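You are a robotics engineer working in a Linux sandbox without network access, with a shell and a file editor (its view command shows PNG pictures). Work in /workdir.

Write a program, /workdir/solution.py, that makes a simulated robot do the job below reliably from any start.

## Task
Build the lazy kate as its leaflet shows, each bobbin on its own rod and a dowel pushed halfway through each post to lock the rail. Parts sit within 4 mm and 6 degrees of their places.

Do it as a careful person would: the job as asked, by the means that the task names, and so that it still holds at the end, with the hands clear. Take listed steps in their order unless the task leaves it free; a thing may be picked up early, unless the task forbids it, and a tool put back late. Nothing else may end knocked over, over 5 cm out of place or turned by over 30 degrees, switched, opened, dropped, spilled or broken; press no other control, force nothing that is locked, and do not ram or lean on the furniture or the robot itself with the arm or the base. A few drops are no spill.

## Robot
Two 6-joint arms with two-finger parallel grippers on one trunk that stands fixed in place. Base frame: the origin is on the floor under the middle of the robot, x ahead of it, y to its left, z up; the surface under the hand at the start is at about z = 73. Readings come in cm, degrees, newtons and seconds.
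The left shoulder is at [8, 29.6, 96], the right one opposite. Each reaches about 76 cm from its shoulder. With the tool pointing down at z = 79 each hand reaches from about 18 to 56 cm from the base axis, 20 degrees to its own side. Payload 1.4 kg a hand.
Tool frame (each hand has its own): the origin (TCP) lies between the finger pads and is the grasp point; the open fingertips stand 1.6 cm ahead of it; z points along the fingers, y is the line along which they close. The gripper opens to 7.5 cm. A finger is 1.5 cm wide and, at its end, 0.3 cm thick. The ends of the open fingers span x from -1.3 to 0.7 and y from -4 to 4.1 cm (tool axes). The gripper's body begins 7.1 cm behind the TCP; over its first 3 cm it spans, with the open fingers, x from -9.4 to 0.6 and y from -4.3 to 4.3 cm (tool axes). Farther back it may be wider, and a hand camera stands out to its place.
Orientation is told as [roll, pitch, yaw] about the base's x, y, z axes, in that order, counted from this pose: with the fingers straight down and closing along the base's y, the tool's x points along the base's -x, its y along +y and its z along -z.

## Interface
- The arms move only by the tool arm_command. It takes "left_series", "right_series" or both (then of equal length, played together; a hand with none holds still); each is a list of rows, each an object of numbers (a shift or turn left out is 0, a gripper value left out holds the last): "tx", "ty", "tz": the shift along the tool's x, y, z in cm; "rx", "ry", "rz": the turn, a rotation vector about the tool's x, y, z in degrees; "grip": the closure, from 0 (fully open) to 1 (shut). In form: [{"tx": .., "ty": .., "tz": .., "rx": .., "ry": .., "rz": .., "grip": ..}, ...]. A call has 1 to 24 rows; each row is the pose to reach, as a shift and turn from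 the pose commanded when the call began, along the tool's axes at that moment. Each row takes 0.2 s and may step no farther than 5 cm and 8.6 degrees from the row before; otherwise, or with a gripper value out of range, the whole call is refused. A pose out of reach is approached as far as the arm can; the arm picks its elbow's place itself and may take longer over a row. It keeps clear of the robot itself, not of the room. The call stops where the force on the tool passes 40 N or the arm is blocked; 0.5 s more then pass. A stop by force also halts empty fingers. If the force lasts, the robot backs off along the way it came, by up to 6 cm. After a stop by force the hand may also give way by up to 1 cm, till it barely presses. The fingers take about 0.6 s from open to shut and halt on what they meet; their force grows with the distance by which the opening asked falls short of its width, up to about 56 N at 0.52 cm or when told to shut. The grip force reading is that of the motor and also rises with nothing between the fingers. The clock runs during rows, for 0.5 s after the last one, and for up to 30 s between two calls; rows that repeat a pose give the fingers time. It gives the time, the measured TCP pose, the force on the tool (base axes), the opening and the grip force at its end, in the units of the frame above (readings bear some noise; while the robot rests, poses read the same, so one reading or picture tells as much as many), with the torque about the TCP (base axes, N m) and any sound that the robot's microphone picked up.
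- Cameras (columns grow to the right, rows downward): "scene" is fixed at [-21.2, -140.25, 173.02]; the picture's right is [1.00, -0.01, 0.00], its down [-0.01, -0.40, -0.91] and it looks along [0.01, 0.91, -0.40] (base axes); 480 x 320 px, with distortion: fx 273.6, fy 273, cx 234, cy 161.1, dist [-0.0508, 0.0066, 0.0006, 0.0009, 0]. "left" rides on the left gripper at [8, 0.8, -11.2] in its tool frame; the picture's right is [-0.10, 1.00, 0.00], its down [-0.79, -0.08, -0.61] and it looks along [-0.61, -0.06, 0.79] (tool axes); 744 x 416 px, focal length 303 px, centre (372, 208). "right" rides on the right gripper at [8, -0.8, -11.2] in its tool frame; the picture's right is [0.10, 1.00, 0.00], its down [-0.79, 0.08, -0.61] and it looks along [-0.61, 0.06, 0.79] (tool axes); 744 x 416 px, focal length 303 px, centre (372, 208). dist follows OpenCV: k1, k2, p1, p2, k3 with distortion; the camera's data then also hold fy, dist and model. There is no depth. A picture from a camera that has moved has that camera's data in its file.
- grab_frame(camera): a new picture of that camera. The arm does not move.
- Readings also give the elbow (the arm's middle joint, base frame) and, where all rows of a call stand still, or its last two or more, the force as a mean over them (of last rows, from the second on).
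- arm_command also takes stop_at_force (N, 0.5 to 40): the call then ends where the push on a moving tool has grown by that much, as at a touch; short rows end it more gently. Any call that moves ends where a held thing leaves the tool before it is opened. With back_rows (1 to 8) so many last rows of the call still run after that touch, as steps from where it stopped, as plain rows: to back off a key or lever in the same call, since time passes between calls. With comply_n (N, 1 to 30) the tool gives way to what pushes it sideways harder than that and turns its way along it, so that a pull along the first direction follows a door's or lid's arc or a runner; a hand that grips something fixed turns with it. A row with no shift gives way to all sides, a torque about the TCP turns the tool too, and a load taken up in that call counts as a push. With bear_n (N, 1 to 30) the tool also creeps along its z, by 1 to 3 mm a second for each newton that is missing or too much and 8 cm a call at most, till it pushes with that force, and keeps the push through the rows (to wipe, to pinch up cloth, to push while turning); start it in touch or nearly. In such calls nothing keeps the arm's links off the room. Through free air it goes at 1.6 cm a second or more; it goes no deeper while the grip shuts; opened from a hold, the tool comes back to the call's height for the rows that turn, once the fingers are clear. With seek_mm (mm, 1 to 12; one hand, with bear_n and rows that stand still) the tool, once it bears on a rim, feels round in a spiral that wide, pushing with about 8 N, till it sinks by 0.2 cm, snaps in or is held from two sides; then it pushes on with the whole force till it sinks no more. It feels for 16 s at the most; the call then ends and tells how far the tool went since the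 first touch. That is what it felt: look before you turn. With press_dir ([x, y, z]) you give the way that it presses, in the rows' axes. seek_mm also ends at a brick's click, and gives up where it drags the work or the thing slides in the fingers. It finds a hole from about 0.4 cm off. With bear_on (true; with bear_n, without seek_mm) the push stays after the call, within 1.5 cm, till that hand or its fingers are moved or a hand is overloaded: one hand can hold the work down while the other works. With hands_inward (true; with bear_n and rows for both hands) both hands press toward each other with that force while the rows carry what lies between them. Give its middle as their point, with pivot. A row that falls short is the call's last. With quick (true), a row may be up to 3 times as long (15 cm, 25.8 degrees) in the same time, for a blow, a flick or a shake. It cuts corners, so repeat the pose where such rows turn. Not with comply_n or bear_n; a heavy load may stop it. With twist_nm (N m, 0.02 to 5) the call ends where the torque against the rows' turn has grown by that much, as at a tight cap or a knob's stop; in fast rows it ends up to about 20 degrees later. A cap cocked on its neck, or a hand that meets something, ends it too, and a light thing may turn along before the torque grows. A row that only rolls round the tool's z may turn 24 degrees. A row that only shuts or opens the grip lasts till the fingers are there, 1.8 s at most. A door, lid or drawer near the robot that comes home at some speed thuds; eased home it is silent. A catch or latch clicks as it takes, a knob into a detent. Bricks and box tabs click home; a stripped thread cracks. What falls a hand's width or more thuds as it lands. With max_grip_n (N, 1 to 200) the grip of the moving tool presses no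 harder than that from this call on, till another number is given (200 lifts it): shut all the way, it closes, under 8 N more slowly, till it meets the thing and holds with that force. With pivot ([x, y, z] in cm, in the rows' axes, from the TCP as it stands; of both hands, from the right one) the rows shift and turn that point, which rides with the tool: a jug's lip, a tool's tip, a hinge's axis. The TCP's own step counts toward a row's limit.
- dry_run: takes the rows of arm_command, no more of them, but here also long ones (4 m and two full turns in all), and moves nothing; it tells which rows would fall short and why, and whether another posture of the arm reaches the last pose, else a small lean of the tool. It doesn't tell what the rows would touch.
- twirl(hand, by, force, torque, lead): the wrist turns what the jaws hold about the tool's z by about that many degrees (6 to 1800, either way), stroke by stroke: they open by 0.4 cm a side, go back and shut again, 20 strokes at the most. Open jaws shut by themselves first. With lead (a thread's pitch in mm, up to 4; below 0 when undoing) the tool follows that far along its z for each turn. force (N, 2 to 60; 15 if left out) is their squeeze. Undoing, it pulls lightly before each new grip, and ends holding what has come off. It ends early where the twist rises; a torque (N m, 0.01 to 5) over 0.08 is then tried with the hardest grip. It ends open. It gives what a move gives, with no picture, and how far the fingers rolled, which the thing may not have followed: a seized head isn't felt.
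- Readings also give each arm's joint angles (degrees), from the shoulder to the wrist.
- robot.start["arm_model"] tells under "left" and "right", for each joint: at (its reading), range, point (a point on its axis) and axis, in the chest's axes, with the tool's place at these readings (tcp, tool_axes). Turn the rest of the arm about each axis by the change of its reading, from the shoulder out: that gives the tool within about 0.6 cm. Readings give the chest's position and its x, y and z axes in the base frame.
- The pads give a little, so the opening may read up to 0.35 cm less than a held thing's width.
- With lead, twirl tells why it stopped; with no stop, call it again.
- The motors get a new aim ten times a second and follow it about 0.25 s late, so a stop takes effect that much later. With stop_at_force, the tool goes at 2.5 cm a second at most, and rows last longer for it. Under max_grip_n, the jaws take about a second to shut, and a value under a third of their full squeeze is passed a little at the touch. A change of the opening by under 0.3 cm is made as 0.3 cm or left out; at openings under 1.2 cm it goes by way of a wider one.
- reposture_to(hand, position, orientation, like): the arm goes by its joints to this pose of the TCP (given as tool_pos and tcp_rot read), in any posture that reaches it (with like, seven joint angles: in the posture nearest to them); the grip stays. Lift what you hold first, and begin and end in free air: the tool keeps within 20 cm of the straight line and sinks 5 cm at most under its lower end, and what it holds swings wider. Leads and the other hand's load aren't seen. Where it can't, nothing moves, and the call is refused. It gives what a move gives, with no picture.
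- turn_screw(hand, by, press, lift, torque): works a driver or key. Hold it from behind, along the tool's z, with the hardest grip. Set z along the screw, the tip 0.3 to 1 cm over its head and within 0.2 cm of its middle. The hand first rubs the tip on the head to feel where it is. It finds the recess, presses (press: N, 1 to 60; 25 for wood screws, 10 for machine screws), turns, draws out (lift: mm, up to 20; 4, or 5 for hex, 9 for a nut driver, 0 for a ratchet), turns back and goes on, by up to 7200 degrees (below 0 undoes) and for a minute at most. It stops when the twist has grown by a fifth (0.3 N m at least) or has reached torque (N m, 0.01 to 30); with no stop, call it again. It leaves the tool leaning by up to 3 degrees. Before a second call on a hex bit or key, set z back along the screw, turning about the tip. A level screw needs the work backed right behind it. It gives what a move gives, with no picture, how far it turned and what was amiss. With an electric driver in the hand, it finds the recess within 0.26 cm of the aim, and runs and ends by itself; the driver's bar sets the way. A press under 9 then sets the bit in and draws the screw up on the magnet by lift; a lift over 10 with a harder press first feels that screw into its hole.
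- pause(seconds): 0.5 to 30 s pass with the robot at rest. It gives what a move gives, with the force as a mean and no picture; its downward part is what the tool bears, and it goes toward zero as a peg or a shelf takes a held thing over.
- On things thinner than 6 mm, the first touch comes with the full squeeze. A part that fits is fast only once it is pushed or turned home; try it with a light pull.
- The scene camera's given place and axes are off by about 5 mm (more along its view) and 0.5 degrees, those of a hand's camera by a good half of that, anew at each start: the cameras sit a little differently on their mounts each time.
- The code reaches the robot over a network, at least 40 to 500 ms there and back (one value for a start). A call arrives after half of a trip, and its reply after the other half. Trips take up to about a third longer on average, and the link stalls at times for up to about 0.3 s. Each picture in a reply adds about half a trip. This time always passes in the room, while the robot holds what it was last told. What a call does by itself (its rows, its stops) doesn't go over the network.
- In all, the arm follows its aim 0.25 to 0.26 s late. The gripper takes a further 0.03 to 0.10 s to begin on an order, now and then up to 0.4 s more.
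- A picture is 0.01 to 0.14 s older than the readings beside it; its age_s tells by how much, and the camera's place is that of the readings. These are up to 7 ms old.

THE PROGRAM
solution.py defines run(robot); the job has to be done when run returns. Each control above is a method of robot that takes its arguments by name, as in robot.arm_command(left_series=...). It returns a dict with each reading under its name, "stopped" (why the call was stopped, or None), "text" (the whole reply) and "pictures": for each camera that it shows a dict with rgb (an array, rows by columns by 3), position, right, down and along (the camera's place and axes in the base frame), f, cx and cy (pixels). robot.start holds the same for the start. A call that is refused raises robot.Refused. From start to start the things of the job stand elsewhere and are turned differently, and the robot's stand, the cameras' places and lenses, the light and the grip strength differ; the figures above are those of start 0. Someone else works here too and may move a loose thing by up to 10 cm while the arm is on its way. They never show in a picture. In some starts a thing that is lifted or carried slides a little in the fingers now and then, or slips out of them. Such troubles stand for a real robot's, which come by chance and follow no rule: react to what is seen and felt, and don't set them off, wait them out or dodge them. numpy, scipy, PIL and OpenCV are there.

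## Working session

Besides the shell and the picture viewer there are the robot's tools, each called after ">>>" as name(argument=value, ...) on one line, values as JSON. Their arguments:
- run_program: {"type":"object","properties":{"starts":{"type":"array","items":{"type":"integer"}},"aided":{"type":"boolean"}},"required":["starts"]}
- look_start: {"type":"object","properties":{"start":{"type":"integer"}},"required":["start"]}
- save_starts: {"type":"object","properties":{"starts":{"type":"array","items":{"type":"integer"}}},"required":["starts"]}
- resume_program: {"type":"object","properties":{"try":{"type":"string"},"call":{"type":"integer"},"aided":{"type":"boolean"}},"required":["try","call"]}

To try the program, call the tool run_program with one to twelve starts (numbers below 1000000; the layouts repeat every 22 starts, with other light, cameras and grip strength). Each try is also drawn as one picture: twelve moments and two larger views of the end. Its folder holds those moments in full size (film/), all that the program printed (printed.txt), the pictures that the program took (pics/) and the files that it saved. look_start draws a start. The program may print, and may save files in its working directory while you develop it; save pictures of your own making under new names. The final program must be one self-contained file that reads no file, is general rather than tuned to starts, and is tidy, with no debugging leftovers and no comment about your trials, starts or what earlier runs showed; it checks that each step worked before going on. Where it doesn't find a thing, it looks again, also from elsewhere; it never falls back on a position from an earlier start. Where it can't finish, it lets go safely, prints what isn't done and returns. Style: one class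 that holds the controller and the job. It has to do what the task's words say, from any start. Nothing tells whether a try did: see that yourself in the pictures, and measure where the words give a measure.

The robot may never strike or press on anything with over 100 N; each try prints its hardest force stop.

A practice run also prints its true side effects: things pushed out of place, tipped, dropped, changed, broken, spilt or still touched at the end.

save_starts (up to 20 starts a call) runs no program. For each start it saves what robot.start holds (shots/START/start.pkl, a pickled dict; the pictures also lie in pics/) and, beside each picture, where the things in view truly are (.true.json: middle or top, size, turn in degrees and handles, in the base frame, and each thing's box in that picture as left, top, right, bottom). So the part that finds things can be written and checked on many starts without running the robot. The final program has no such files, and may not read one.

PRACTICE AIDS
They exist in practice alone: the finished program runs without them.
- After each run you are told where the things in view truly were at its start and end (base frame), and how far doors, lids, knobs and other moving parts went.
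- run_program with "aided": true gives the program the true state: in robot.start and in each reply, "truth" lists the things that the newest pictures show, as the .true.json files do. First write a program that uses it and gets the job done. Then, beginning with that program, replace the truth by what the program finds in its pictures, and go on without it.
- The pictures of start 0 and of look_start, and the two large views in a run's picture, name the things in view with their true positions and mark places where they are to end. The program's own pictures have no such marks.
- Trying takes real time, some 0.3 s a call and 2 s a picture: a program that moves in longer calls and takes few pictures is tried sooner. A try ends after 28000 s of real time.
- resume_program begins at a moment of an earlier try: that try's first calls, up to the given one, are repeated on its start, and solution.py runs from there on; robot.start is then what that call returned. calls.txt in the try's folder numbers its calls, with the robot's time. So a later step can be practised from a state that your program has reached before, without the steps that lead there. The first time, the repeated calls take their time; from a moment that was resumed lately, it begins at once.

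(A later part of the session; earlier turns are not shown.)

```bash
cd /workdir && cat src/d_arm.py src/e_errors.py
```

```text
# ---------------------------------------------------------------- the arms

TOOL_DOWN = np.diag([-1.0, 1.0, -1.0])
FULL_GAP = 7.5
TAKING_PLAY, LEAVING_PLAY = 1.8, 0.8
JOINT_LEVERS = np.array([0.8, 0.8, 0.6, 0.35, 0.3, 0.2])

# A finger's outline from its own camera, as (x, y beyond the pad, z) in the tool frame.
FINGER_BACK = np.array([(0.6, 0.31, 1.55), (0.6, 0.455, 0.8), (0.6, 0.6, -0.11), (0.6, 0.745, -0.9),
                        (0.6, 0.985, -1.65), (0.6, 1.265, -2.3), (0.6, 1.5, -2.95), (0.6, 1.745, -3.45)])
FINGER_PAD = np.array([(0.5, 0.05, 1.6), (-0.45, 0.05, 1.6), (-0.9, 0.055, 1.16), (-1.27, 0.06, 0.77),
                       (-1.6, 0.05, 0.33), (-1.96, 0.065, -0.04), (-2.33, 0.08, -0.4)])
FINGER_ROOT = np.array([(0.6, 2.7, -5.2), (0.6, 2.9, -7), (-9.4, 2.9, -7), (-9.4, 0, -6), (-5, 0, -3.4), (0.6, 0, -7)])
# Balls (x, y, z, radius) that cover one finger and the rest of the hand.
FINGER_BALLS = np.array([(x, radius, z, radius) for z, radius, xs in [
    (1.38, 0.22, (0.4, 0.0, -0.4)), (0.6, 0.27, (0.35, -0.4, -1.1)), (-0.5, 0.38, (0.25, -0.9, -2.0)),
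    (-1.9, 0.58, (0.05, -1.5, -3.0)), (-3.5, 0.9, (-0.25, -2.3, -4.3)), (-5.6, 1.35, (-0.7, -3.2, -5.7, -8.1))]
    for x in xs])
HAND_BALLS = np.array([(x, y, -8.2, 1.6) for x in (-0.9, -3.3, -5.7, -8.0) for y in (-3.4, -1.1, 1.1, 3.4)]
                      + [(-4.4, 0, -11.5, 3.2), (-4.4, 0, -14.5, 3.2), (-4.4, 0, -17.5, 3.5), (-8.0, 0, -11, 1.8),
                         (0.5, 0, -12.7, 1.0), (3, 0, -12.6, 1.1), (5.5, 0, -12.4, 1.3), (8.6, 0, -12.1, 2.6)])


def tool_axes(tilt, heading, roll=0.0):
    """Axes of a tool that leans forward from pointing down, towards a heading, rolled about its own z."""
    return turn((0, 0, heading)) @ turn((0, -tilt, 0)) @ TOOL_DOWN @ turn((0, 0, roll))


def spin(axis, angles):
    """Rotation matrices about one of the three axes."""
    cosine, sine = np.cos(np.radians(angles)), np.sin(np.radians(angles))
    result = np.zeros(np.shape(angles) + (3, 3))
    first, second = (axis + 1) % 3, (axis + 2) % 3
    result[..., axis, axis] = 1
    result[..., first, first] = result[..., second, second] = cosine
    result[..., second, first], result[..., first, second] = sine, -sine
    return result


def make_linkage(model, chest):
    """The arm's links in its reference posture: upper arm up, forearm ahead, tool down. Joints count from there."""
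    joints, reference = [0, 1, 3, 4, 5, 6], np.array([0, 0, 90, 90, 90, 0])
    points = np.vstack([np.array(model['point'])[joints], model['tcp']]) + chest
    axes = unit(np.array(model['axis'], float)[joints])
    for k, change in enumerate(reference - np.array(model['at'])[joints]):
        motion = twisted(np.eye(4), np.r_[0, 0, 0, axes[k] * change], points[k])
        points[k:], axes[k:] = carry(motion, points[k:]), axes[k:] @ motion[:3, :3].T
    points[4, :2] = points[5, :2]
    limits = (np.array(model['range'])[joints] - reference[:, None]) * np.sign(axes.sum(1))[:, None]
    return SimpleNamespace(foot=points[0], links=np.diff(points[[0, 1, 2, 3, 4, 6]], axis=0), limits=np.sort(limits))


def forward(linkage, joints):
    """Tool poses for joint angles (any number by 6), with a point on each joint's axis and the axes."""
    joints = np.asarray(joints, float)
    frames = [spin(2, joints[..., 0])]
    for k, axis in enumerate((1, 1, 1, 0, 2)):
        frames.append(frames[-1] @ spin(axis, joints[..., k + 1]))
    points = [np.broadcast_to(linkage.foot, joints.shape[:-1] + (3,))]
    for k, link in zip((0, 1, 2, 3, 5), linkage.links):
        points.append(points[-1] + frames[k] @ link)
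    tool = np.zeros(joints.shape[:-1] + (4, 4))
    tool[..., :3, :3], tool[..., :3, 3], tool[..., 3, 3] = frames[5] @ TOOL_DOWN, points[5], 1
    axes = [frame[..., axis] for frame, axis in zip(frames, (2, 1, 1, 1, 0, 2))]
    return tool, np.stack(points[:5] + points[4:5], -2), np.stack(axes, -2)


def backward(linkage, tools):
    """Joint angles, elbow up, for tool poses. Out of reach, the arm comes out stretched."""
    axes = tools[..., :3, :3] @ TOOL_DOWN
    wrist = tools[..., :3, 3] - axes @ linkage.links[4] - linkage.foot
    swing = np.degrees(np.arctan2(wrist[..., 1], wrist[..., 0]))
    local = spin(2, -swing) @ axes
    pitch = np.arctan2(local[..., 0, 2], local[..., 2, 2])
    side = -np.arcsin(np.clip(local[..., 1, 2], -1, 1))
    roll = np.arctan2(local[..., 1, 0], local[..., 1, 1])
    offset, upper, fore, drop = linkage.links[:4, 2] + 1j * linkage.links[:4, 0]
    span = wrist[..., 2] + 1j * np.hypot(wrist[..., 0], wrist[..., 1]) - offset - drop * np.exp(1j * pitch)
    bend = np.arccos(np.clip((abs(span) ** 2 - abs(upper) ** 2 - abs(fore) ** 2) / (2 * abs(upper * fore)), -1, 1))
    elbow = bend - np.angle(fore / upper)
    shoulder = np.angle(span / (upper + fore * np.exp(1j * elbow)))
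    rest = np.degrees(np.stack([shoulder, elbow, pitch - shoulder - elbow, side, roll], -1))
    return np.concatenate([swing[..., None], rest], -1)


def joint_room(linkage, joints):
    """Degrees left before the nearest joint limit or a nearly stretched elbow."""
    stretched = -np.degrees(np.arctan2(linkage.links[2, 0], linkage.links[2, 2]))
    room = np.minimum(joints - linkage.limits[:, 0], linkage.limits[:, 1] - joints)
    room[..., 2] = np.minimum(room[..., 2], joints[..., 2] - stretched - 16)
    room[..., 4] -= 10
    return room.min(-1)


def sag_torques(points, axes):
    """Roughly the torque that the arm's own weight puts on each joint, in N m."""
    centres = np.array([(points[1] + points[2]) / 2, (points[2] + points[3]) / 2, points[4], points[4] - 6 * axes[5]])
    weights = np.array([15, 10, 4.5, 9]) * (np.array([1, 2, 3, 5]) >= np.arange(6)[:, None])
    moments = (cross(centres - points[:, None], -Z) * weights[..., None]).sum(1) / 100
    return (moments * axes).sum(1)


def hand_balls(gap):
    """Balls that cover a hand, for one gap between its fingers or for each of many."""
    finger = FINGER_BALLS + np.asarray(gap)[..., None, None] * (0, 0.5, 0, 0)
    rest = np.broadcast_to(HAND_BALLS, finger.shape[:-2] + HAND_BALLS.shape)
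    return np.concatenate([finger, finger * (1, -1, 1, 1), rest], -2)


def shape_balls(solids):
    """Balls that roughly fill a shape."""
    balls = []
    for solid in solids:
        if solid.colour == 'hole':
            continue
        radius = min(solid.half.min(), 1.2)
        counts = np.ceil((solid.half - radius) / max(radius, 0.5) - 0.05).astype(int) + 1
        spans = [np.linspace(radius - half, half - radius, count) for half, count in zip(solid.half, counts)]
        grid = np.stack(np.meshgrid(*spans), -1).reshape(-1, 3)
        if solid.kind == 'cylinder':
            rim = np.abs(grid[:, :2]).max(1) > solid.half[0] - radius - 1e-6
            grid = grid[rim]
            grid[:, :2] = unit(grid[:, :2]) * (solid.half[0] - radius)
        balls.append(np.column_stack([carry(solid.frame, grid), np.full(len(grid), radius)]))
    return np.vstack(balls)


def place_balls(frames, balls):
    """Balls carried by each of some poses."""
    centres = balls[..., :3] @ np.swapaxes(frames[..., :3, :3], -1, -2) + frames[..., None, :3, 3]
    return np.concatenate([centres, np.broadcast_to(balls[..., 3:], centres.shape[:-1] + (1,))], -1)


def link_balls(points):
    """Balls along the upper arm, the forearm and the wrist, from the joints' points."""
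    steps = [(1, 0.6, 4.5), (1, 0.8, 4.5), (1, 1.0, 5.5), (2, 0.2, 5.0), (2, 0.4, 4.0), (2, 0.6, 4.0), (2, 0.8, 4.0),
             (2, 1.0, 4.8), (3, 0.6, 5.0), (3, 1.0, 5.8)]
    centres = np.stack([points[..., k, :] * (1 - share) + points[..., k + 1, :] * share for k, share, _ in steps], -2)
    radii = np.broadcast_to(np.array(steps)[:, 2:], centres.shape[:-1] + (1,))
    return np.concatenate([centres, radii], -1)


def clearance(balls, bodies, horizon=6.0):
    """For each set of balls, its least distance from some bodies, up to a horizon."""
    flat = balls.reshape(-1, 4)
    least = np.full(len(flat), horizon)
    low, high = (flat[:, :3] - flat[:, 3:] - horizon).T.copy(), (flat[:, :3] + flat[:, 3:] + horizon).T.copy()
    for thing in bodies:
        for solid in thing.solids:
            if solid.colour == 'hole':
                continue
            frame = thing.frame @ solid.frame
            extent = np.abs(frame[:3, :3]) @ solid.half
            near = np.flatnonzero(low[2] < frame[2, 3] + extent[2])
            for axis in (1, 0):
                near = near[(low[axis, near] < frame[axis, 3] + extent[axis])
                            & (high[axis, near] > frame[axis, 3] - extent[axis])]
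            if not len(near):
                continue
            local = np.abs((flat[near, :3] - frame[:3, 3]) @ frame[:3, :3])
            if solid.kind == 'cylinder':
                local[:, 0] = local[:, 1] = np.hypot(local[:, 0], local[:, 1])
            beyond = (local - solid.half)[:, int(solid.kind == 'cylinder'):]
            distance = np.linalg.norm(np.maximum(beyond, 0), axis=1) + np.minimum(beyond.max(1), 0)
            least[near] = np.minimum(least[near], distance - flat[near, 3])
    return least.reshape(balls.shape[:-1]).min(-1)


def ball_clearance(balls, others):
    """For each set of balls, its least distance from one other set."""
    squares = (balls[..., :3] ** 2).sum(-1)[..., None] + (others[:, :3] ** 2).sum(-1) - 2 * balls[..., :3] @ others[:, :3].T
    return (np.sqrt(np.maximum(squares, 0)) - balls[..., 3:] - others[:, 3]).min((-1, -2))


def lowest(balls):
    return (balls[..., 2] - balls[..., 3]).min(-1)


def cheapest_path(nodes, risks, risk, known):
    """The cheapest path through some postures from the first to the second, or None, and its greatest risk.

    The risks along a step are only worked out once it lies on a promising path, and are kept in known.
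    Steps that pass near a place where another one was blocked become less promising.
    """
    places = nodes * JOINT_LEVERS
    lengths = np.linalg.norm(places[:, None] - places, axis=-1) + 1e-6
    hopes, costs = lengths + 5 + np.maximum(risks[:, None], risks), np.full(lengths.shape, np.nan)

    def search(graph):
        totals, before = dijkstra(graph, indices=1, return_predecessors=True)
        path = [0]
        while np.isfinite(totals[0]) and path[-1] != 1:
            path.append(before[path[-1]])
        return path if len(path) > 1 else None

    def check(a, b):
        if (a, b) not in known:
            known[a, b] = risk(np.linspace(nodes[a], nodes[b], int(lengths[a, b] / 1.2) + 4))
        costs[a, b] = costs[b, a] = lengths[a, b] + 5 + known[a, b].max()
        blocked = np.linspace(places[a], places[b], len(known[a, b]))[known[a, b] > 40]
        if len(blocked):
            squares = ((places - blocked[len(blocked) // 2]) ** 2).sum(1)
            along = (squares[:, None] - squares + lengths ** 2) / (2 * lengths)
            nearest = np.clip(along, 0, lengths)
            hopes[:] += 30 * np.exp(-(squares[:, None] - nearest * (2 * along - nearest)) / 25)

    for step in list(known):
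        check(*step)
    for _ in range(80):
        path = search(np.where(np.isnan(costs), hopes, costs)) or []
        open_steps = [step for step in zip(path, path[1:]) if np.isnan(costs[step])]
        if not open_steps:
            break
        for step in open_steps:
            check(*step)
    path = search(np.where(np.isnan(costs), np.inf, costs))
    return path, (costs - lengths - 5)[path[:-1], path[1:]].max() if path else np.inf


def stirring(count, radius, way):
    """Shifts that circle round a way, out to a radius and back to the middle."""
    steps = np.arange(count)
    radii = radius * np.minimum(np.minimum(0.4 + 1.2 * steps / count, 1), (count - 1 - steps) / 3)
    first = unit(cross(way, Y if abs(way[1]) < 0.7 else X))
    angles = np.radians(45 * steps)[:, None]
    return radii[:, None] * (np.cos(angles) * first + np.sin(angles) * cross(way, first))


def hide_balls(view, balls):
    """Marks what some balls cover in a view as hidden."""
    mask = view.hidden.astype(np.uint8)
    for (pixel, depth), radius in zip(zip(*project(view, balls[:, :3])), balls[:, 3]):
        if depth > radius and np.abs(pixel).max() < 2000:
            cv2.circle(mask, tuple(pixel.astype(int)), int((radius + 0.3) * view.focal / depth), 1, -1)
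    view.hidden = mask > 0


def hide_fingers(view, tool, gap):
    """Marks what a hand's own fingers cover in its view as hidden."""
    mask = np.zeros(view.hidden.shape, np.uint8)
    pieces = [np.array([(x, y, z) for x in (-9.4, 0.7) for y in (-6.5, 6.5) for z in (-6.1, -9)])]
    for sign in (-1, 1):
        for corners in (np.vstack([FINGER_BACK[:4], FINGER_PAD]), np.vstack([FINGER_BACK[3:], FINGER_PAD[-1:], FINGER_ROOT])):
            pieces.append((corners + (0, gap / 2, 0)) * (1, sign, 1))
    for corners in pieces:
        cv2.fillConvexPoly(mask, cv2.convexHull(project(view, carry(tool, corners))[0].round().astype(np.int32)), 1)
    view.hidden = cv2.dilate(mask, np.ones((7, 7), np.uint8)) > 0


def finger_edges(view, gap):
    """The fingers' edges, for a view whose pose is given in the tool frame."""
    points, normals = [], []
    for sign in (-1, 1):
        for line, outward in ((FINGER_BACK, 1), (FINGER_PAD, -1)):
            line = (line + (0, gap / 2, 0)) * (1, sign, 1)
            for start, end in zip(line[:-1], line[1:]):
                across = unit(np.subtract(*project(view, np.array([end, start]))[0]))[::-1] * (1, -1)
                points += [start + (end - start) * share for share in (0.15, 0.38, 0.62, 0.85)]
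                normals += [across * np.sign(across[0] * sign * outward)] * 4
        tip = np.array([(0.6, sign * (gap / 2 + y), 1.6) for y in (0.12, 0.15, 0.18, 0.21, 0.24)])
        points, normals = points + list(tip), normals + [np.array([0.0, -1.0])] * len(tip)
    count = len(points)
    return SimpleNamespace(points=np.array(points), normal=np.array(normals), kind=np.zeros(count, int),
                           contrast=np.tile([-1.0, 0, 0], (count, 1)), strength=np.full(count, 0.4))


def fit_mount(views, gaps, nominal):
    """Where a camera truly sits in its tool's frame, from the fingers in its pictures. None if they don't show."""
    views = [SimpleNamespace(**{**vars(view), 'frame': nominal, 'hidden': np.zeros_like(view.hidden)}) for view in views]
    best = (0.45, None)
    for depth in (-0.7, 0.0, 0.7):
        mount = nominal @ pose((0, 0, depth))
        views[0].frame = mount
        shift = best_shift(views[0], finger_edges(views[0], gaps[0]), 30)
        mount = mount @ pose(np.r_[-shift * (14.5 - depth) / views[0].focal, 0])
        for width in (8, 5, 3, 2, 2):
            for view in views:
                view.frame = mount
            sightings = [(view, finger_edges(view, gap)) for view, gap in zip(views, gaps)]
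            twist, _, agree = fit_twist(sightings, mount[:3, 3], -twist_between(nominal, mount, mount[:3, 3]),
                                        spread_of(0.5, 0.15), width)
            mount = inverse(twisted(np.eye(4), twist, mount[:3, 3])) @ mount
        best = max(best, (share_found(sightings, agree)[0], mount), key=lambda pair: pair[0])
    return best[1]


# ---------------------------------------------------------------- where an arm truly is

# An arm's errors, six numbers each: its foot's pose, joint offsets, flex, backlash, passing joint errors,
# the tool's pose on the wrist, and the pose of the held part in the fingers.
FOOT, JOINT_TERMS, PASSING, BEND, HOLD = slice(0, 6), slice(6, 30), slice(24, 30), slice(30, 36), slice(36, 42)
ERROR_SPREAD = np.array([[3, 3, 2, 1.2, 1.2, 3], [2.5] * 6, [0.01, 0.15, 0.2, 0.5, 0.5, 0.3], [0.1] * 6,
                         [0.08, 0.08, 0.1, 0.15, 0.15, 0.15], [0.25, 0.25, 0.25, 0.4, 0.4, 0.4], [0.01] * 6]).ravel()
USUAL_TERMS = np.array([[0] * 6, [0, 0.12, 0.15, 0.6, 0.6, 0], [-0.1] * 6, [0] * 6], float)
PICTURE_NOISE = spread_of(0.02, 0.05)


def read_pose(reply, side):
    axes = Rotation.from_euler('xyz', reply[side + '_tcp_rot'], degrees=True).as_matrix()
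    return pose(reply[side + '_tool_pos'], axes @ TOOL_DOWN)


def make_arm(start, side):
    linkage = make_linkage(start['arm_model'][side], np.array(start['chest position']))
    read = read_pose(start, side)
    camera = inverse(read) @ make_view(start['pictures'][side]).frame
    arm = SimpleNamespace(side=side, linkage=linkage, read=read, read_joints=backward(linkage, read),
                          read_camera=camera, camera=camera, gap=start[side + '_finger_gap'], sense=np.zeros(6),
                          foot=np.eye(4), terms=USUAL_TERMS.copy(), bend=np.eye(4), hold=np.eye(4), part=None,
                          width=0.0, spread=np.diag(ERROR_SPREAD ** 2), barred=[], view=None)
    locate(arm)
    return arm


def error_factors(arm, joints):
    """What each of the joint terms is multiplied by in a posture."""
    return np.array([np.ones(6), sag_torques(*forward(arm.linkage, joints)[1:]), arm.sense, np.ones(6)])


def locate(arm):
    """Works out the true joints and tool pose from the readings, and carries the held part along."""
    arm.joints = arm.read_joints + (arm.terms * error_factors(arm, arm.read_joints)).sum(0)
    arm.tool = tool_at(arm, arm.joints)
    if arm.part:
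        arm.part.frame = arm.tool @ arm.hold


def tool_at(arm, joints):
    return arm.foot @ forward(arm.linkage, joints)[0] @ arm.bend


def joints_for(arm, tools):
    return backward(arm.linkage, inverse(arm.foot) @ tools @ inverse(arm.bend))


def reading_for(arm, joints):
    """The pose that the tool would read in a true posture."""
    guess = joints - arm.joints + arm.read_joints
    return forward(arm.linkage, joints - (arm.terms * error_factors(arm, guess)).sum(0))[0]


def follow(arm, read):
    """Takes in a new reading. The farther the arm went, the less is left of its passing errors."""
    joints = backward(arm.linkage, read)
    step = joints - arm.read_joints
    arm.read, arm.read_joints, arm.sense = read, joints, np.clip(arm.sense + step / 0.2, -1, 1)
    keep = np.ones(len(ERROR_SPREAD))
    keep[PASSING] = np.exp(-np.abs(step).sum() / 60 - np.minimum(np.abs(step), 1) / 8)
    arm.terms[3] *= keep[PASSING]
    arm.spread = arm.spread * np.outer(keep, keep) + np.diag((1 - keep ** 2) * ERROR_SPREAD ** 2)
    locate(arm)


def error_slopes(arm, centre, of_arm=1.0, of_hold=0.0):
    """The twist about a point that each error gives the tool (of_arm) and a part within the fingers (of_hold)."""
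    def screws(points, axes):
        return np.hstack([np.radians(cross(axes, centre - points)), axes]).T

    def free(frame):
        return np.hstack([np.vstack([frame[:3, :3], np.zeros((3, 3))]), screws(frame[:3, 3], frame[:3, :3].T)])

    points, axes = forward(arm.linkage, arm.joints)[1:]
    joints = screws(carry(arm.foot, points), axes @ arm.foot[:3, :3].T)
    own = np.hstack([free(np.eye(4)), *[joints * factor for factor in error_factors(arm, arm.read_joints)],
                     free(arm.tool)])
    return np.hstack([of_arm * own, of_hold * free(arm.tool)])


def absorb(arm, slopes, twist, prior, posterior, trust=0.15):
    """Kalman update of an arm's errors by a fit that went from a prior to a posterior spread and found a twist."""
    seen = trust * (np.linalg.inv(posterior) - np.linalg.inv(prior))
    soften = np.linalg.inv(np.eye(6) + seen @ PICTURE_NOISE)
    seen, pull = soften @ seen, trust * soften @ np.linalg.solve(posterior, twist)
    gain = arm.spread @ slopes.T @ np.linalg.inv(np.eye(6) + seen @ slopes @ arm.spread @ slopes.T)
    step = gain @ pull
    spread = arm.spread - gain @ seen @ slopes @ arm.spread
    arm.spread = (spread + spread.T) / 2
    arm.terms += step[JOINT_TERMS].reshape(4, 6)
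    arm.foot = twisted(arm.foot, step[FOOT], np.zeros(3))
    arm.bend = arm.bend @ twisted(np.eye(4), step[BEND], np.zeros(3))
    arm.hold = twisted(arm.hold, step[HOLD], np.zeros(3))
    locate(arm)


def hold_spread(shift, angle):
    """How a part may move between the pads, which nearly fix it in three ways of the six."""
    return spread_of((shift, 0.04, shift), (1.0, angle, 1.0))


def set_hold(arm, frame, shift, angle):
    """Takes the held part to lie at a pose, give or take a shift and an angle."""
    arm.hold, arm.part.frame = inverse(arm.tool) @ frame, frame
    arm.spread[HOLD], arm.spread[:, HOLD] = 0, 0
    arm.spread[HOLD, HOLD] = hold_spread(shift, angle)


def grips_width(arm, width):
    """Whether the fingers' gap fits a thing of that width."""
    return width - 0.5 < arm.gap < width + 0.35


def load_balls(arm):
    """Balls that fill the held part, in the tool's frame. None for an empty hand."""
    return place_balls(arm.hold, shape_balls(arm.part.solids)) if arm.part else None


def arm_balls(arm, joints, gap, load=None):
    """Balls that cover an arm, and a load, in each of some true postures."""
    tools, points, _ = forward(arm.linkage, joints)
    tools = arm.foot @ tools @ arm.bend
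    groups = [place_balls(tools, hand_balls(gap)), link_balls(carry(arm.foot, points))]
    return np.concatenate(groups if load is None else groups + [place_balls(tools, load)], -2)


def own_balls(arm):
    return arm_balls(arm, arm.joints, arm.gap, load_balls(arm))
```

```bash
cd /workdir && cat src/e_parts.py
```

```text
# ---------------------------------------------------------------- the loose parts

def corners_of(solid):
    """Points whose hull is a solid."""
    angles = np.radians(np.arange(0, 360, 22.5))
    ring = np.column_stack([np.cos(angles), np.sin(angles)]) if solid.kind == 'cylinder' else [(1, 1), (1, -1), (-1, -1), (-1, 1)]
    return carry(solid.frame, np.array([(x, y, z) for x, y in ring for z in (-1, 1)]) * solid.half)


def grips_at(spots, depths, tilts, sides):
    """Grips as (tool pose in the part's frame, width, merit).

    spots: (y, z, merit); depths: (how far the spot lies ahead of the TCP, merit);
    tilts of the tool from the part's z: (degrees, merit); sides: (heading, width).
    """
    return [(pose((0, y, z), tool_axes(tilt, heading)) @ pose((0, 0, -ahead)), width, bonus + firmness + liking)
            for y, z, bonus in spots for ahead, firmness in depths for tilt, liking in tilts for heading, width in sides]


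def grip_table(grips, margin=0.2, slack=5.0):
    """Grips as arrays, with the room in cm and in degrees of a joint that they must leave."""
    poses, widths, merits = map(np.array, zip(*grips))
    return SimpleNamespace(poses=poses, widths=widths, merits=merits, margin=margin, slack=slack)


def loosened(grips, leeway):
    """The same grips, asking for less room."""
    return SimpleNamespace(**{**vars(grips), 'margin': grips.margin - leeway, 'slack': grips.slack * (1 - leeway)})


def traits(solids, grips, ups, depth, turns=24, flips=False, force=200, lift=3.0, hover=2.5, drops=(0.0,), lean=1.0,
           through=False):
    """What sets one kind of part apart.

    ups: which of its axes may point up when it lies loose; depth: how far it slides from its host's mouth to its seat;
    turns, flips: it looks the same after so many turns about its z, and end for end; force: the grip it is held with;
    lift: what clears its stand; hover: how far before the mouth it is brought, in case it has sunk in the fingers;
    drops: how far short of its seat the hand may let go; lean: its play when seated;
    through: it has no stop and does not fall home, but stays where it is pushed.
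    """
    size = np.ptp(np.vstack([corners_of(solid) for solid in solids]), axis=0)
    length = size[2]
    twins = [pose(axes=turn((0, 0, 360 * k / turns))) for k in range(turns)]
    twins += [twin @ pose((0, 0, length), FLIP) for twin in twins if flips]
    grips = [grip for grip in grips if clearance(place_balls(grip[0], HAND_BALLS), [body('', solids)]) > 0.4]
    return dict(solids=solids, colour=max(solids, key=lambda solid: solid.half.prod()).colour, length=length,
                span=size.max(), middle=length / 2 * Z, twins=np.array(twins), round=turns > 2, ups=ups, depth=depth,
                force=force, lift=lift, hover=hover, drops=drops, lean=lean, through=through, grips=grip_table(grips))


UPRIGHT = [(30, 0), (40, 0), (50, 0), (60, -0.3), (70, -0.8), (80, -1.5)]
KINDS = {
    'post': traits(POST, grips_at([(0, 9, 0), (0, 10.5, 0), (0, 12, -0.3)], [(0, 0), (0.8, -1)], UPRIGHT,
                                  [(0, 2.8), (90, 2.4)]), [X, Y], 1.8, turns=2, hover=4.0, lean=0.25),
    'rod': traits(ROD, grips_at([(0, 7, 0.3), (0, 8.5, 0), (0, 10, -0.3)], [(0, 0), (1.4, -2)], UPRIGHT, [(0, 0.8)]),
                  [X], 1.9, flips=True, lift=4.2, hover=5.5, lean=2.0),
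    'washer': traits(WASHER, grips_at([(0, 0.25, 0)], [(1.0, 0), (1.5, -1.5)],
                                      [(0, -1), (15, 0), (25, 0), (35, 0), (45, 0), (55, -1)], [(0, 4.1)]),
                     [Z], 13.1, flips=True, force=20, drops=(3, 4, 5, 6, 7, 8.5)),
    'rail': traits(RAIL, grips_at([(y, 0.6, -abs(y) / 4) for y in (-7, -3.5, 0, 3.5, 7)], [(1.0, 0), (1.3, -0.5), (1.55, -1.5)],
                                  [(tilt, 0) for tilt in (0, 15, 30, 45)], [(90, 3.0)]),
                   [Z, *unit(np.array([Z + 0.27 * X, Z - 0.27 * X]))], 3.4, turns=2, flips=True),
    'dowel': traits(DOWEL, grips_at([(0, 3.6, 0), (0, 4.6, -0.5), (0, 5.6, -0.5)], [(0.9, 0), (1.4, -1.5)],
                                    [(-tilt, 0) for tilt in (45, 55, 65, 75, 90)], [(0, 0.7)]),
                    [X], 3.9, flips=True, drops=(0.0, 2.0, 2.3), lean=2.5, through=True),
    'guide': traits(GUIDE, grips_at([(0, 4.5, 0), (0, 5.5, 0)], [(0, 0), (1.2, -1.5)], [(15, 0)] + UPRIGHT,
                                    [(0, 1.8), (90, 1.4)]), [X, Y], 1.5, turns=2, hover=3.5),
    'peg': traits(PEG, grips_at([(0, 3.7, 0)], [(0.3, 0), (0.9, -1)], [(0, 0), (15, 0)] + UPRIGHT + [(100, -2), (120, -2),
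                                                                                                  (150, -2)], [(0, 2.2)]),
                  [Z, X, -Z], 1.6),
    **{f'{colour} bobbin': traits(bobbin_shape(colour),
                                  grips_at([(0, 9.75, 0)], [(0, 0), (0.9, -1.5)], [(tilt, 0) for tilt in range(25, 86, 10)],
                                           [(0, 5.5)])
                                  + grips_at([(0, 5, -2)], [(0, 0), (0.6, -0.5)], [(tilt, 0) for tilt in (90, 105, 120, 135)], [(0, 4.8)]),
                                  [Z, X], 12.6, flips=True, force=40, hover=3.0, drops=(0.1, 0.5, 1.0, 2.0))
       for colour in ('red', 'yellow', 'blue')},
}
IN_STAND = spread_of((0.15, 0.15, 0.03), (0.7, 0.7, 2))
IN_FENCE = spread_of((0.1, 0.1, 0.01), (0.05, 0.05, 0.4))
LYING = spread_of((1, 1, 0.2), (2, 2, 10))
SHIFTED = spread_of((0.5, 0.5, 0.1), (1, 1, 3))
TUMBLED = spread_of((1, 1, 0.8), 18)


def make_part(name, stand, seat, hosts, loose=False):
    """A part with the pose that it should start in, the one that it must end in, and what it is joined to there.

    frame and doubt tell where it was last seen; rest and spread where it can be, given what it rests on.
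    A loose part has no sure place and has to be found first. failures lists the grips that did not work,
    and alarms counts how often it seemed to be gone when a hand came near.
    """
    return SimpleNamespace(name=name, frame=stand, rest=stand, spread=IN_STAND, doubt=IN_STAND, seat=seat, hosts=hosts,
                           loose=loose, found=not loose, seated=False, attempts=0, failures=[], alarms=0,
                           **KINDS[name])


def list_steps(base):
    """The leaflet's steps, each as its parts in the order in which they are easiest to reach."""
    def row(y, z):
        return pose((ROW_X, y, z))

    rod_places = (-ROD_Y, 0, ROD_Y)
    posts = [make_part('post', pose((*stand, 0.2)), row(y, 0.6), [base]) for stand, y in zip(POST_STANDS, (-POST_Y, POST_Y))]
    rods = [make_part('rod', pose((*stand, 0)), row(y, 0.5), [base]) for stand, y in zip(ROD_STANDS, rod_places)]
    washers = [make_part('washer', pose((*stand, 0.8)), row(y, BASE_TOP), [rod])
               for stand, y, rod in zip(WASHER_STANDS, rod_places, rods)]
    bobbins = [make_part(f'{colour} bobbin', pose((5, -30, 0)), row(rod_places[k], 2.9), [rods[k]], loose=True)
               for colour, k in (('yellow', 1), ('blue', 0), ('red', 2))]
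    rail = make_part('rail', pose((*RAIL_STAND, 0.8)), row(0, 13.6), posts, loose=True)
    dowels = [make_part('dowel', pose((x + 3.2, y, 1.53), turn((0, -90, 0))),
                        post.seat @ pose((3.2, 0, CROSS_HOLE), turn((0, -90, 0))), [post])
              for (x, y), post in zip(DOWEL_STANDS, posts)]
    peg = make_part('peg', pose((*PEG_STAND, 0)), pose((*PEG_HOLE, 0.8)), [base], loose=True)
    guide = make_part('guide', pose((*GUIDE_STAND, 0.2)), pose((*GUIDE_HOLE, 0.9)), [base])
    return [posts, rods, washers, bobbins, [rail], dowels, [peg, guide]]


def meeting_points(part, height):
    """Where a part's foot, that far short of its seat, meets each of its hosts if they stand as drawn."""
    places = np.array([host.seat[:3, 3] for host in part.hosts])
    return carry(part.seat, height * Z) + places - places.mean(0)


def mouth_doubt(part):
    """How unsure it is where a part's hosts stand, as a vector across its way in."""
    doubts = []
    for host, mouth in zip(part.hosts, meeting_points(part, part.depth)):
        lever = mouth - carry(host.frame, host.middle)
        slopes = part.seat[:3, :2].T @ np.hstack([np.eye(3), np.radians(cross(np.eye(3), lever)).T])
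        squares, ways = np.linalg.eigh(slopes @ host.doubt @ slopes.T)
        doubts.append(part.seat[:3, :2] @ ways[:, 1] * np.sqrt(squares[1]))
    return max(doubts, key=np.linalg.norm)


def aim_for(part, height):
    """The pose of a part that far short of its seat, shifted and turned along with its hosts.

    Along its way in it follows them by half, so that it ends near both their middle and its place as drawn.
    """
    drawn, way = meeting_points(part, height), part.seat[:3, 2]
    actual = np.array([carry(host.frame @ inverse(host.seat), point) for host, point in zip(part.hosts, drawn)])
    actual -= np.outer((actual - drawn) @ way, way) / 2
    skew = np.degrees(cross(unit(drawn[-1] - drawn[0]), unit(actual[-1] - actual[0])))
    return pose(actual.mean(0), turn(skew * Z) @ part.seat[:3, :3])


def misfit(part):
    """How far a part is short of its seat, how far beside its way there, and by what angle it is askew.

    A part that bridges two hosts is farther short at its higher end, by rise.
    """
    height = carry(inverse(aim_for(part, 0)) @ part.frame, part.middle)[2] - part.middle[2]
    relative = inverse(aim_for(part, np.clip(height, 0, part.depth))) @ part.frame
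    offset, axes = carry(relative, part.middle) - part.middle, (relative @ part.twins)[:, :3, :3]
    cosine = axes[:, 2, 2] if part.round else (np.trace(axes, axis1=1, axis2=2) - 1) / 2
    return SimpleNamespace(height=np.clip(height, 0, part.depth) + offset[2], aside=np.hypot(*offset[:2]),
                           angle=np.degrees(np.arccos(np.clip(cosine.max(), -1, 1))),
                           rise=abs(relative[2, 1]) * np.ptp(meeting_points(part, 0)[:, 1]) / 2)


def is_entered(part):
    off = misfit(part)
    return -3 < off.height < part.depth - 0.45 and off.aside < 1.2 and off.angle < 15


def is_caught(part):
    """Whether a part has entered at each of its hosts."""
    off = misfit(part)
    return is_entered(part) and off.height + off.rise < part.depth - 0.45


def is_home(part):
    off = misfit(part)
    low, high = (-0.2, 0.2) if part.through else (-0.5, 0.3 - off.rise)
    return low < off.height < high and off.aside < 0.3 + 0.03 * part.length and off.angle < 5.5


def nearest_twin(part, frame, target):
    """The number of the twin that turns a pose of a part most nearly into another."""
    return np.argmax(np.trace((inverse(target) @ frame @ part.twins)[:, :3, :3], axis1=1, axis2=2))


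def host_lean(part):
    return max(angle_between(host.frame[:3, 2], Z) for host in part.hosts)


def settle(part):
    """From now on a part is taken to rest on its seat, with the lean that its fit allows."""
    frame = part.frame @ part.twins[nearest_twin(part, part.frame, part.seat)]
    part.frame, part.rest = shifted(frame, (0, 0, carry(part.seat - frame, part.middle)[2])), part.seat
    part.spread = wobble(part.seat[:3, :3] @ (part.middle - Z), (0.1, 0.1, 0.01), (part.lean, part.lean, 1.0))
    part.seated = True


def pinched(tool, frame, grip):
    """The pose of a part, meant to be held by a grip, once the closing fingers have centred it."""
    hold = inverse(tool) @ frame
    off = twist_between(inverse(grip), hold, np.zeros(3))
    return tool @ twisted(inverse(grip), off * (1, 0, 1, 0, 1, 0), np.zeros(3))


def verdict(part, fit):
    """Whether a fit shows a part to be there; None where too little of it is in view. Steel mirrors what is near it."""
    if fit.count < 16:
        return None
    return bool(fit.share > (0.35 if part.colour == 'steel' else 0.52))


def is_clear(part, fit):
    """Whether a fit leaves no doubt."""
    return verdict(part, fit) and fit.share > (0.45 if part.colour == 'steel' else 0.7)


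def is_absent(fit):
    """Whether a fit shows beyond doubt that a part is not there."""
    return fit.count >= 30 and fit.share < 0.15


def evidence(part, fit):
    """The edges that a fit found, less what counts against it for those that it missed."""
    return fit.count * (fit.share - (0.2 if part.colour == 'steel' else 0.5))


def support_of(fit):
    return fit.count * (fit.share - 0.3)


def novelty(shun):
    """A merit of lines of sight: steep, and along none of some others."""
    return lambda rays: -sum(3 * np.exp(-(np.linalg.norm(rays - ray, axis=1) / 0.3) ** 2) for ray in shun) - 2 * rays[:, 2]


def crossing(way, other):
    """A merit of lines of sight: square to another one, when both are seen along a way."""
    return lambda rays: 5 * np.linalg.norm(cross(unit(cross(rays, way)), unit(cross(other, way))), axis=1)


def broadside(way):
    """A merit of lines of sight: square to a way."""
    return lambda rays: -8 * np.abs(rays @ way)


def extremes(part):
    """Points at a part's middle and near its ends."""
    solid = max(part.solids, key=lambda solid: solid.half.prod())
    reach = np.array([0, solid.half[1], part.length / 2]) - 0.2
    return carry(part.frame, part.middle + np.array([(0, 0, 0), (0, 1, 1), (0, -1, 1), (0, 1, -1), (0, -1, -1)]) * reach)


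def shows(view, points, scene):
    """Which points a view shows from near enough, with nothing before them."""
    eye = view.frame[:3, 3]
    (pixels, depth), distance = project(view, points), np.linalg.norm(points - eye, axis=1)
    return in_sight(view, pixels, 6) & (depth > 0) & (distance < 52) & (cast(scene, eye, unit(points - eye))[0] > distance - 1)


def resting_poses(part, up, step):
    """The poses of a part that lies with one of its axes up on a level surface at z = 0, its middle over the origin."""
    corners = np.vstack([corners_of(solid) for solid in part.solids]) - part.middle
    axes = Rotation.align_vectors([Z], [up])[0].as_matrix()
    span = 1 if part.round and abs(up[2]) == 1 else 180 if up[2] or part.twins[-1, 2, 2] < 0 else 360
    return [pose((0, 0, -(corners @ up).min()), turn((0, 0, yaw)) @ axes) @ pose(-part.middle) for yaw in range(0, span, step)]


def level_under(place, bodies):
    """The height of the surface under a place."""
    return 30 - cast(bodies, np.array([place[0], place[1], 30.0]), -Z[None])[0][0]


def exposed(rgb, gain):
    """A colour in brighter or dimmer light. Near the top of its range a camera washes it out."""
    rgb = np.multiply(rgb, gain)
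    return 255 - np.maximum(255 - rgb, 10) * np.clip(1.8 - rgb.max() / 250, 0.6, 1)


def colour_gains(view, scene, colour):
    """For every second pixel, from -1 to 1: does it look more like a colour than like what the scene has there?

    Also tells which of these pixels lie before the leaflet, whose drawings have the same colours.
    """
    tones, hidden = view.tone[::2, ::2], view.hidden[::2, ::2]
    pixels = 2 * np.indices(hidden.shape)[::-1].reshape(2, -1).T
    expected = cast(scene, view.frame[:3, 3], rays_of(view, pixels))[1].reshape(tones.shape)
    on_mat, on_paper, in_room, alike = (np.all(expected == TONES[name], -1) for name in ('mat', 'paper', 'room', colour))
    plain = ~hidden & ~on_paper & ~in_room
    if plain.sum() < 500:
        return np.zeros(hidden.shape, np.float32), on_paper
    light = np.median((tones - expected)[plain & on_mat if (plain & on_mat).sum() > 500 else plain], 0)
    shades = [tone(exposed(COLOURS[colour], shade * np.exp(2 * light[0]))) + light * (0, 1, 1)
              for shade in (0.75, 1.0, 1.25, 1.5, 1.75)]
    unlike_scene, unlike_room, *unlike_shades = (np.linalg.norm((tones - other) * (0.8, 1, 1), axis=-1)
                                                 for other in [expected + light, TONES['room'] + light] + shades)
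    unlike_rest = np.minimum(unlike_scene, np.where(on_mat, 0.55, np.minimum(unlike_room, 0.55)))
    gains = np.clip((unlike_rest - np.min(unlike_shades, 0) - 0.03) / 0.2, -1, 1)
    border = cv2.morphologyEx(expected, cv2.MORPH_GRADIENT, np.ones((3, 3))).max(-1) > 0
    return np.where(~hidden & ~in_room & ~alike & ~border, gains, 0).astype(np.float32), on_paper


def match_silhouette(view, part, frame, gains, reach):
    """Slides a part's silhouette over the gains. Gives the best sum and the pixel where its middle then lies."""
    eye = carry(inverse(frame), view.frame[:3, 3])
    solids = sorted((solid for solid in part.solids if solid.colour != 'hole'),
                    key=lambda solid: -np.linalg.norm(solid.frame[:3, 3] - eye))
    hulls = [np.clip(project(view, carry(frame, corners_of(solid)))[0] / 2, -150, 500) for solid in solids]
    low, high = np.floor(np.vstack(hulls).min(0)).astype(int), np.ceil(np.vstack(hulls).max(0)).astype(int)
    mask = np.zeros((high - low + 1)[::-1], np.float32)
    for solid, hull in zip(solids, hulls):
        cv2.fillConvexPoly(mask, cv2.convexHull(((hull - low) * 8).astype(np.int32)), float(solid.colour == part.colour),
                           shift=3)
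    window = cv2.warpAffine(gains, np.column_stack([np.eye(2), reach - low]), tuple((high - low + 1 + 2 * reach).tolist()))
    sums = cv2.matchTemplate(window, mask, cv2.TM_CCORR)
    sums *= 1 - 0.05 * (((np.indices(sums.shape) - reach) / reach) ** 2).sum(0)
    _, best, _, shift = cv2.minMaxLoc(sums)
    return best, project(view, carry(frame, part.middle))[0] + 2 * (np.array(shift) - reach)


def guess_poses(view, part, gains, on_paper, ground):
    """Resting poses of a part that would explain the patches of its colour in a view, the likeliest first."""
    eye = view.frame[:3, 3]

    def laid(resting, pixel):
        ray, middle, level = rays_of(view, pixel), carry(resting, part.middle), 0.0
        for _ in range(2):
            place = eye + ray * (level + middle[2] - eye[2]) / min(ray[2], -0.15)
            level = np.clip(level_under(place, ground), -0.9, BASE_TOP)
        return shifted(resting, (place[0], place[1], level))

    _, _, boxes, centres = cv2.connectedComponentsWithStats(((gains > 0.3) & ~on_paper).astype(np.uint8))
    guesses = []
    for box, centre in sorted(zip(boxes[1:], 2 * centres[1:]), key=lambda blob: -blob[0][4])[:6]:
        slope = -rays_of(view, centre)[2]
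        size = part.span * view.focal * slope / eye[2] / 2
        if box[4] < 12 or slope < 0.3 or not 0.1 * size < box[2:4].max() < 3 * size:
            continue
        for up in part.ups:
            rated = [(*match_silhouette(view, part, laid(resting, centre), gains, 6 + int(size / 2)), resting)
                     for resting in resting_poses(part, up, 10)]
            for _, pixel, resting in sorted(rated, key=lambda entry: -entry[0])[:2]:
                score, pixel = match_silhouette(view, part, laid(resting, pixel), gains, 5)
                guesses.append((score, laid(resting, pixel)))
    return [frame for score, frame in sorted(guesses, key=lambda guess: -guess[0]) if score > 8]
```

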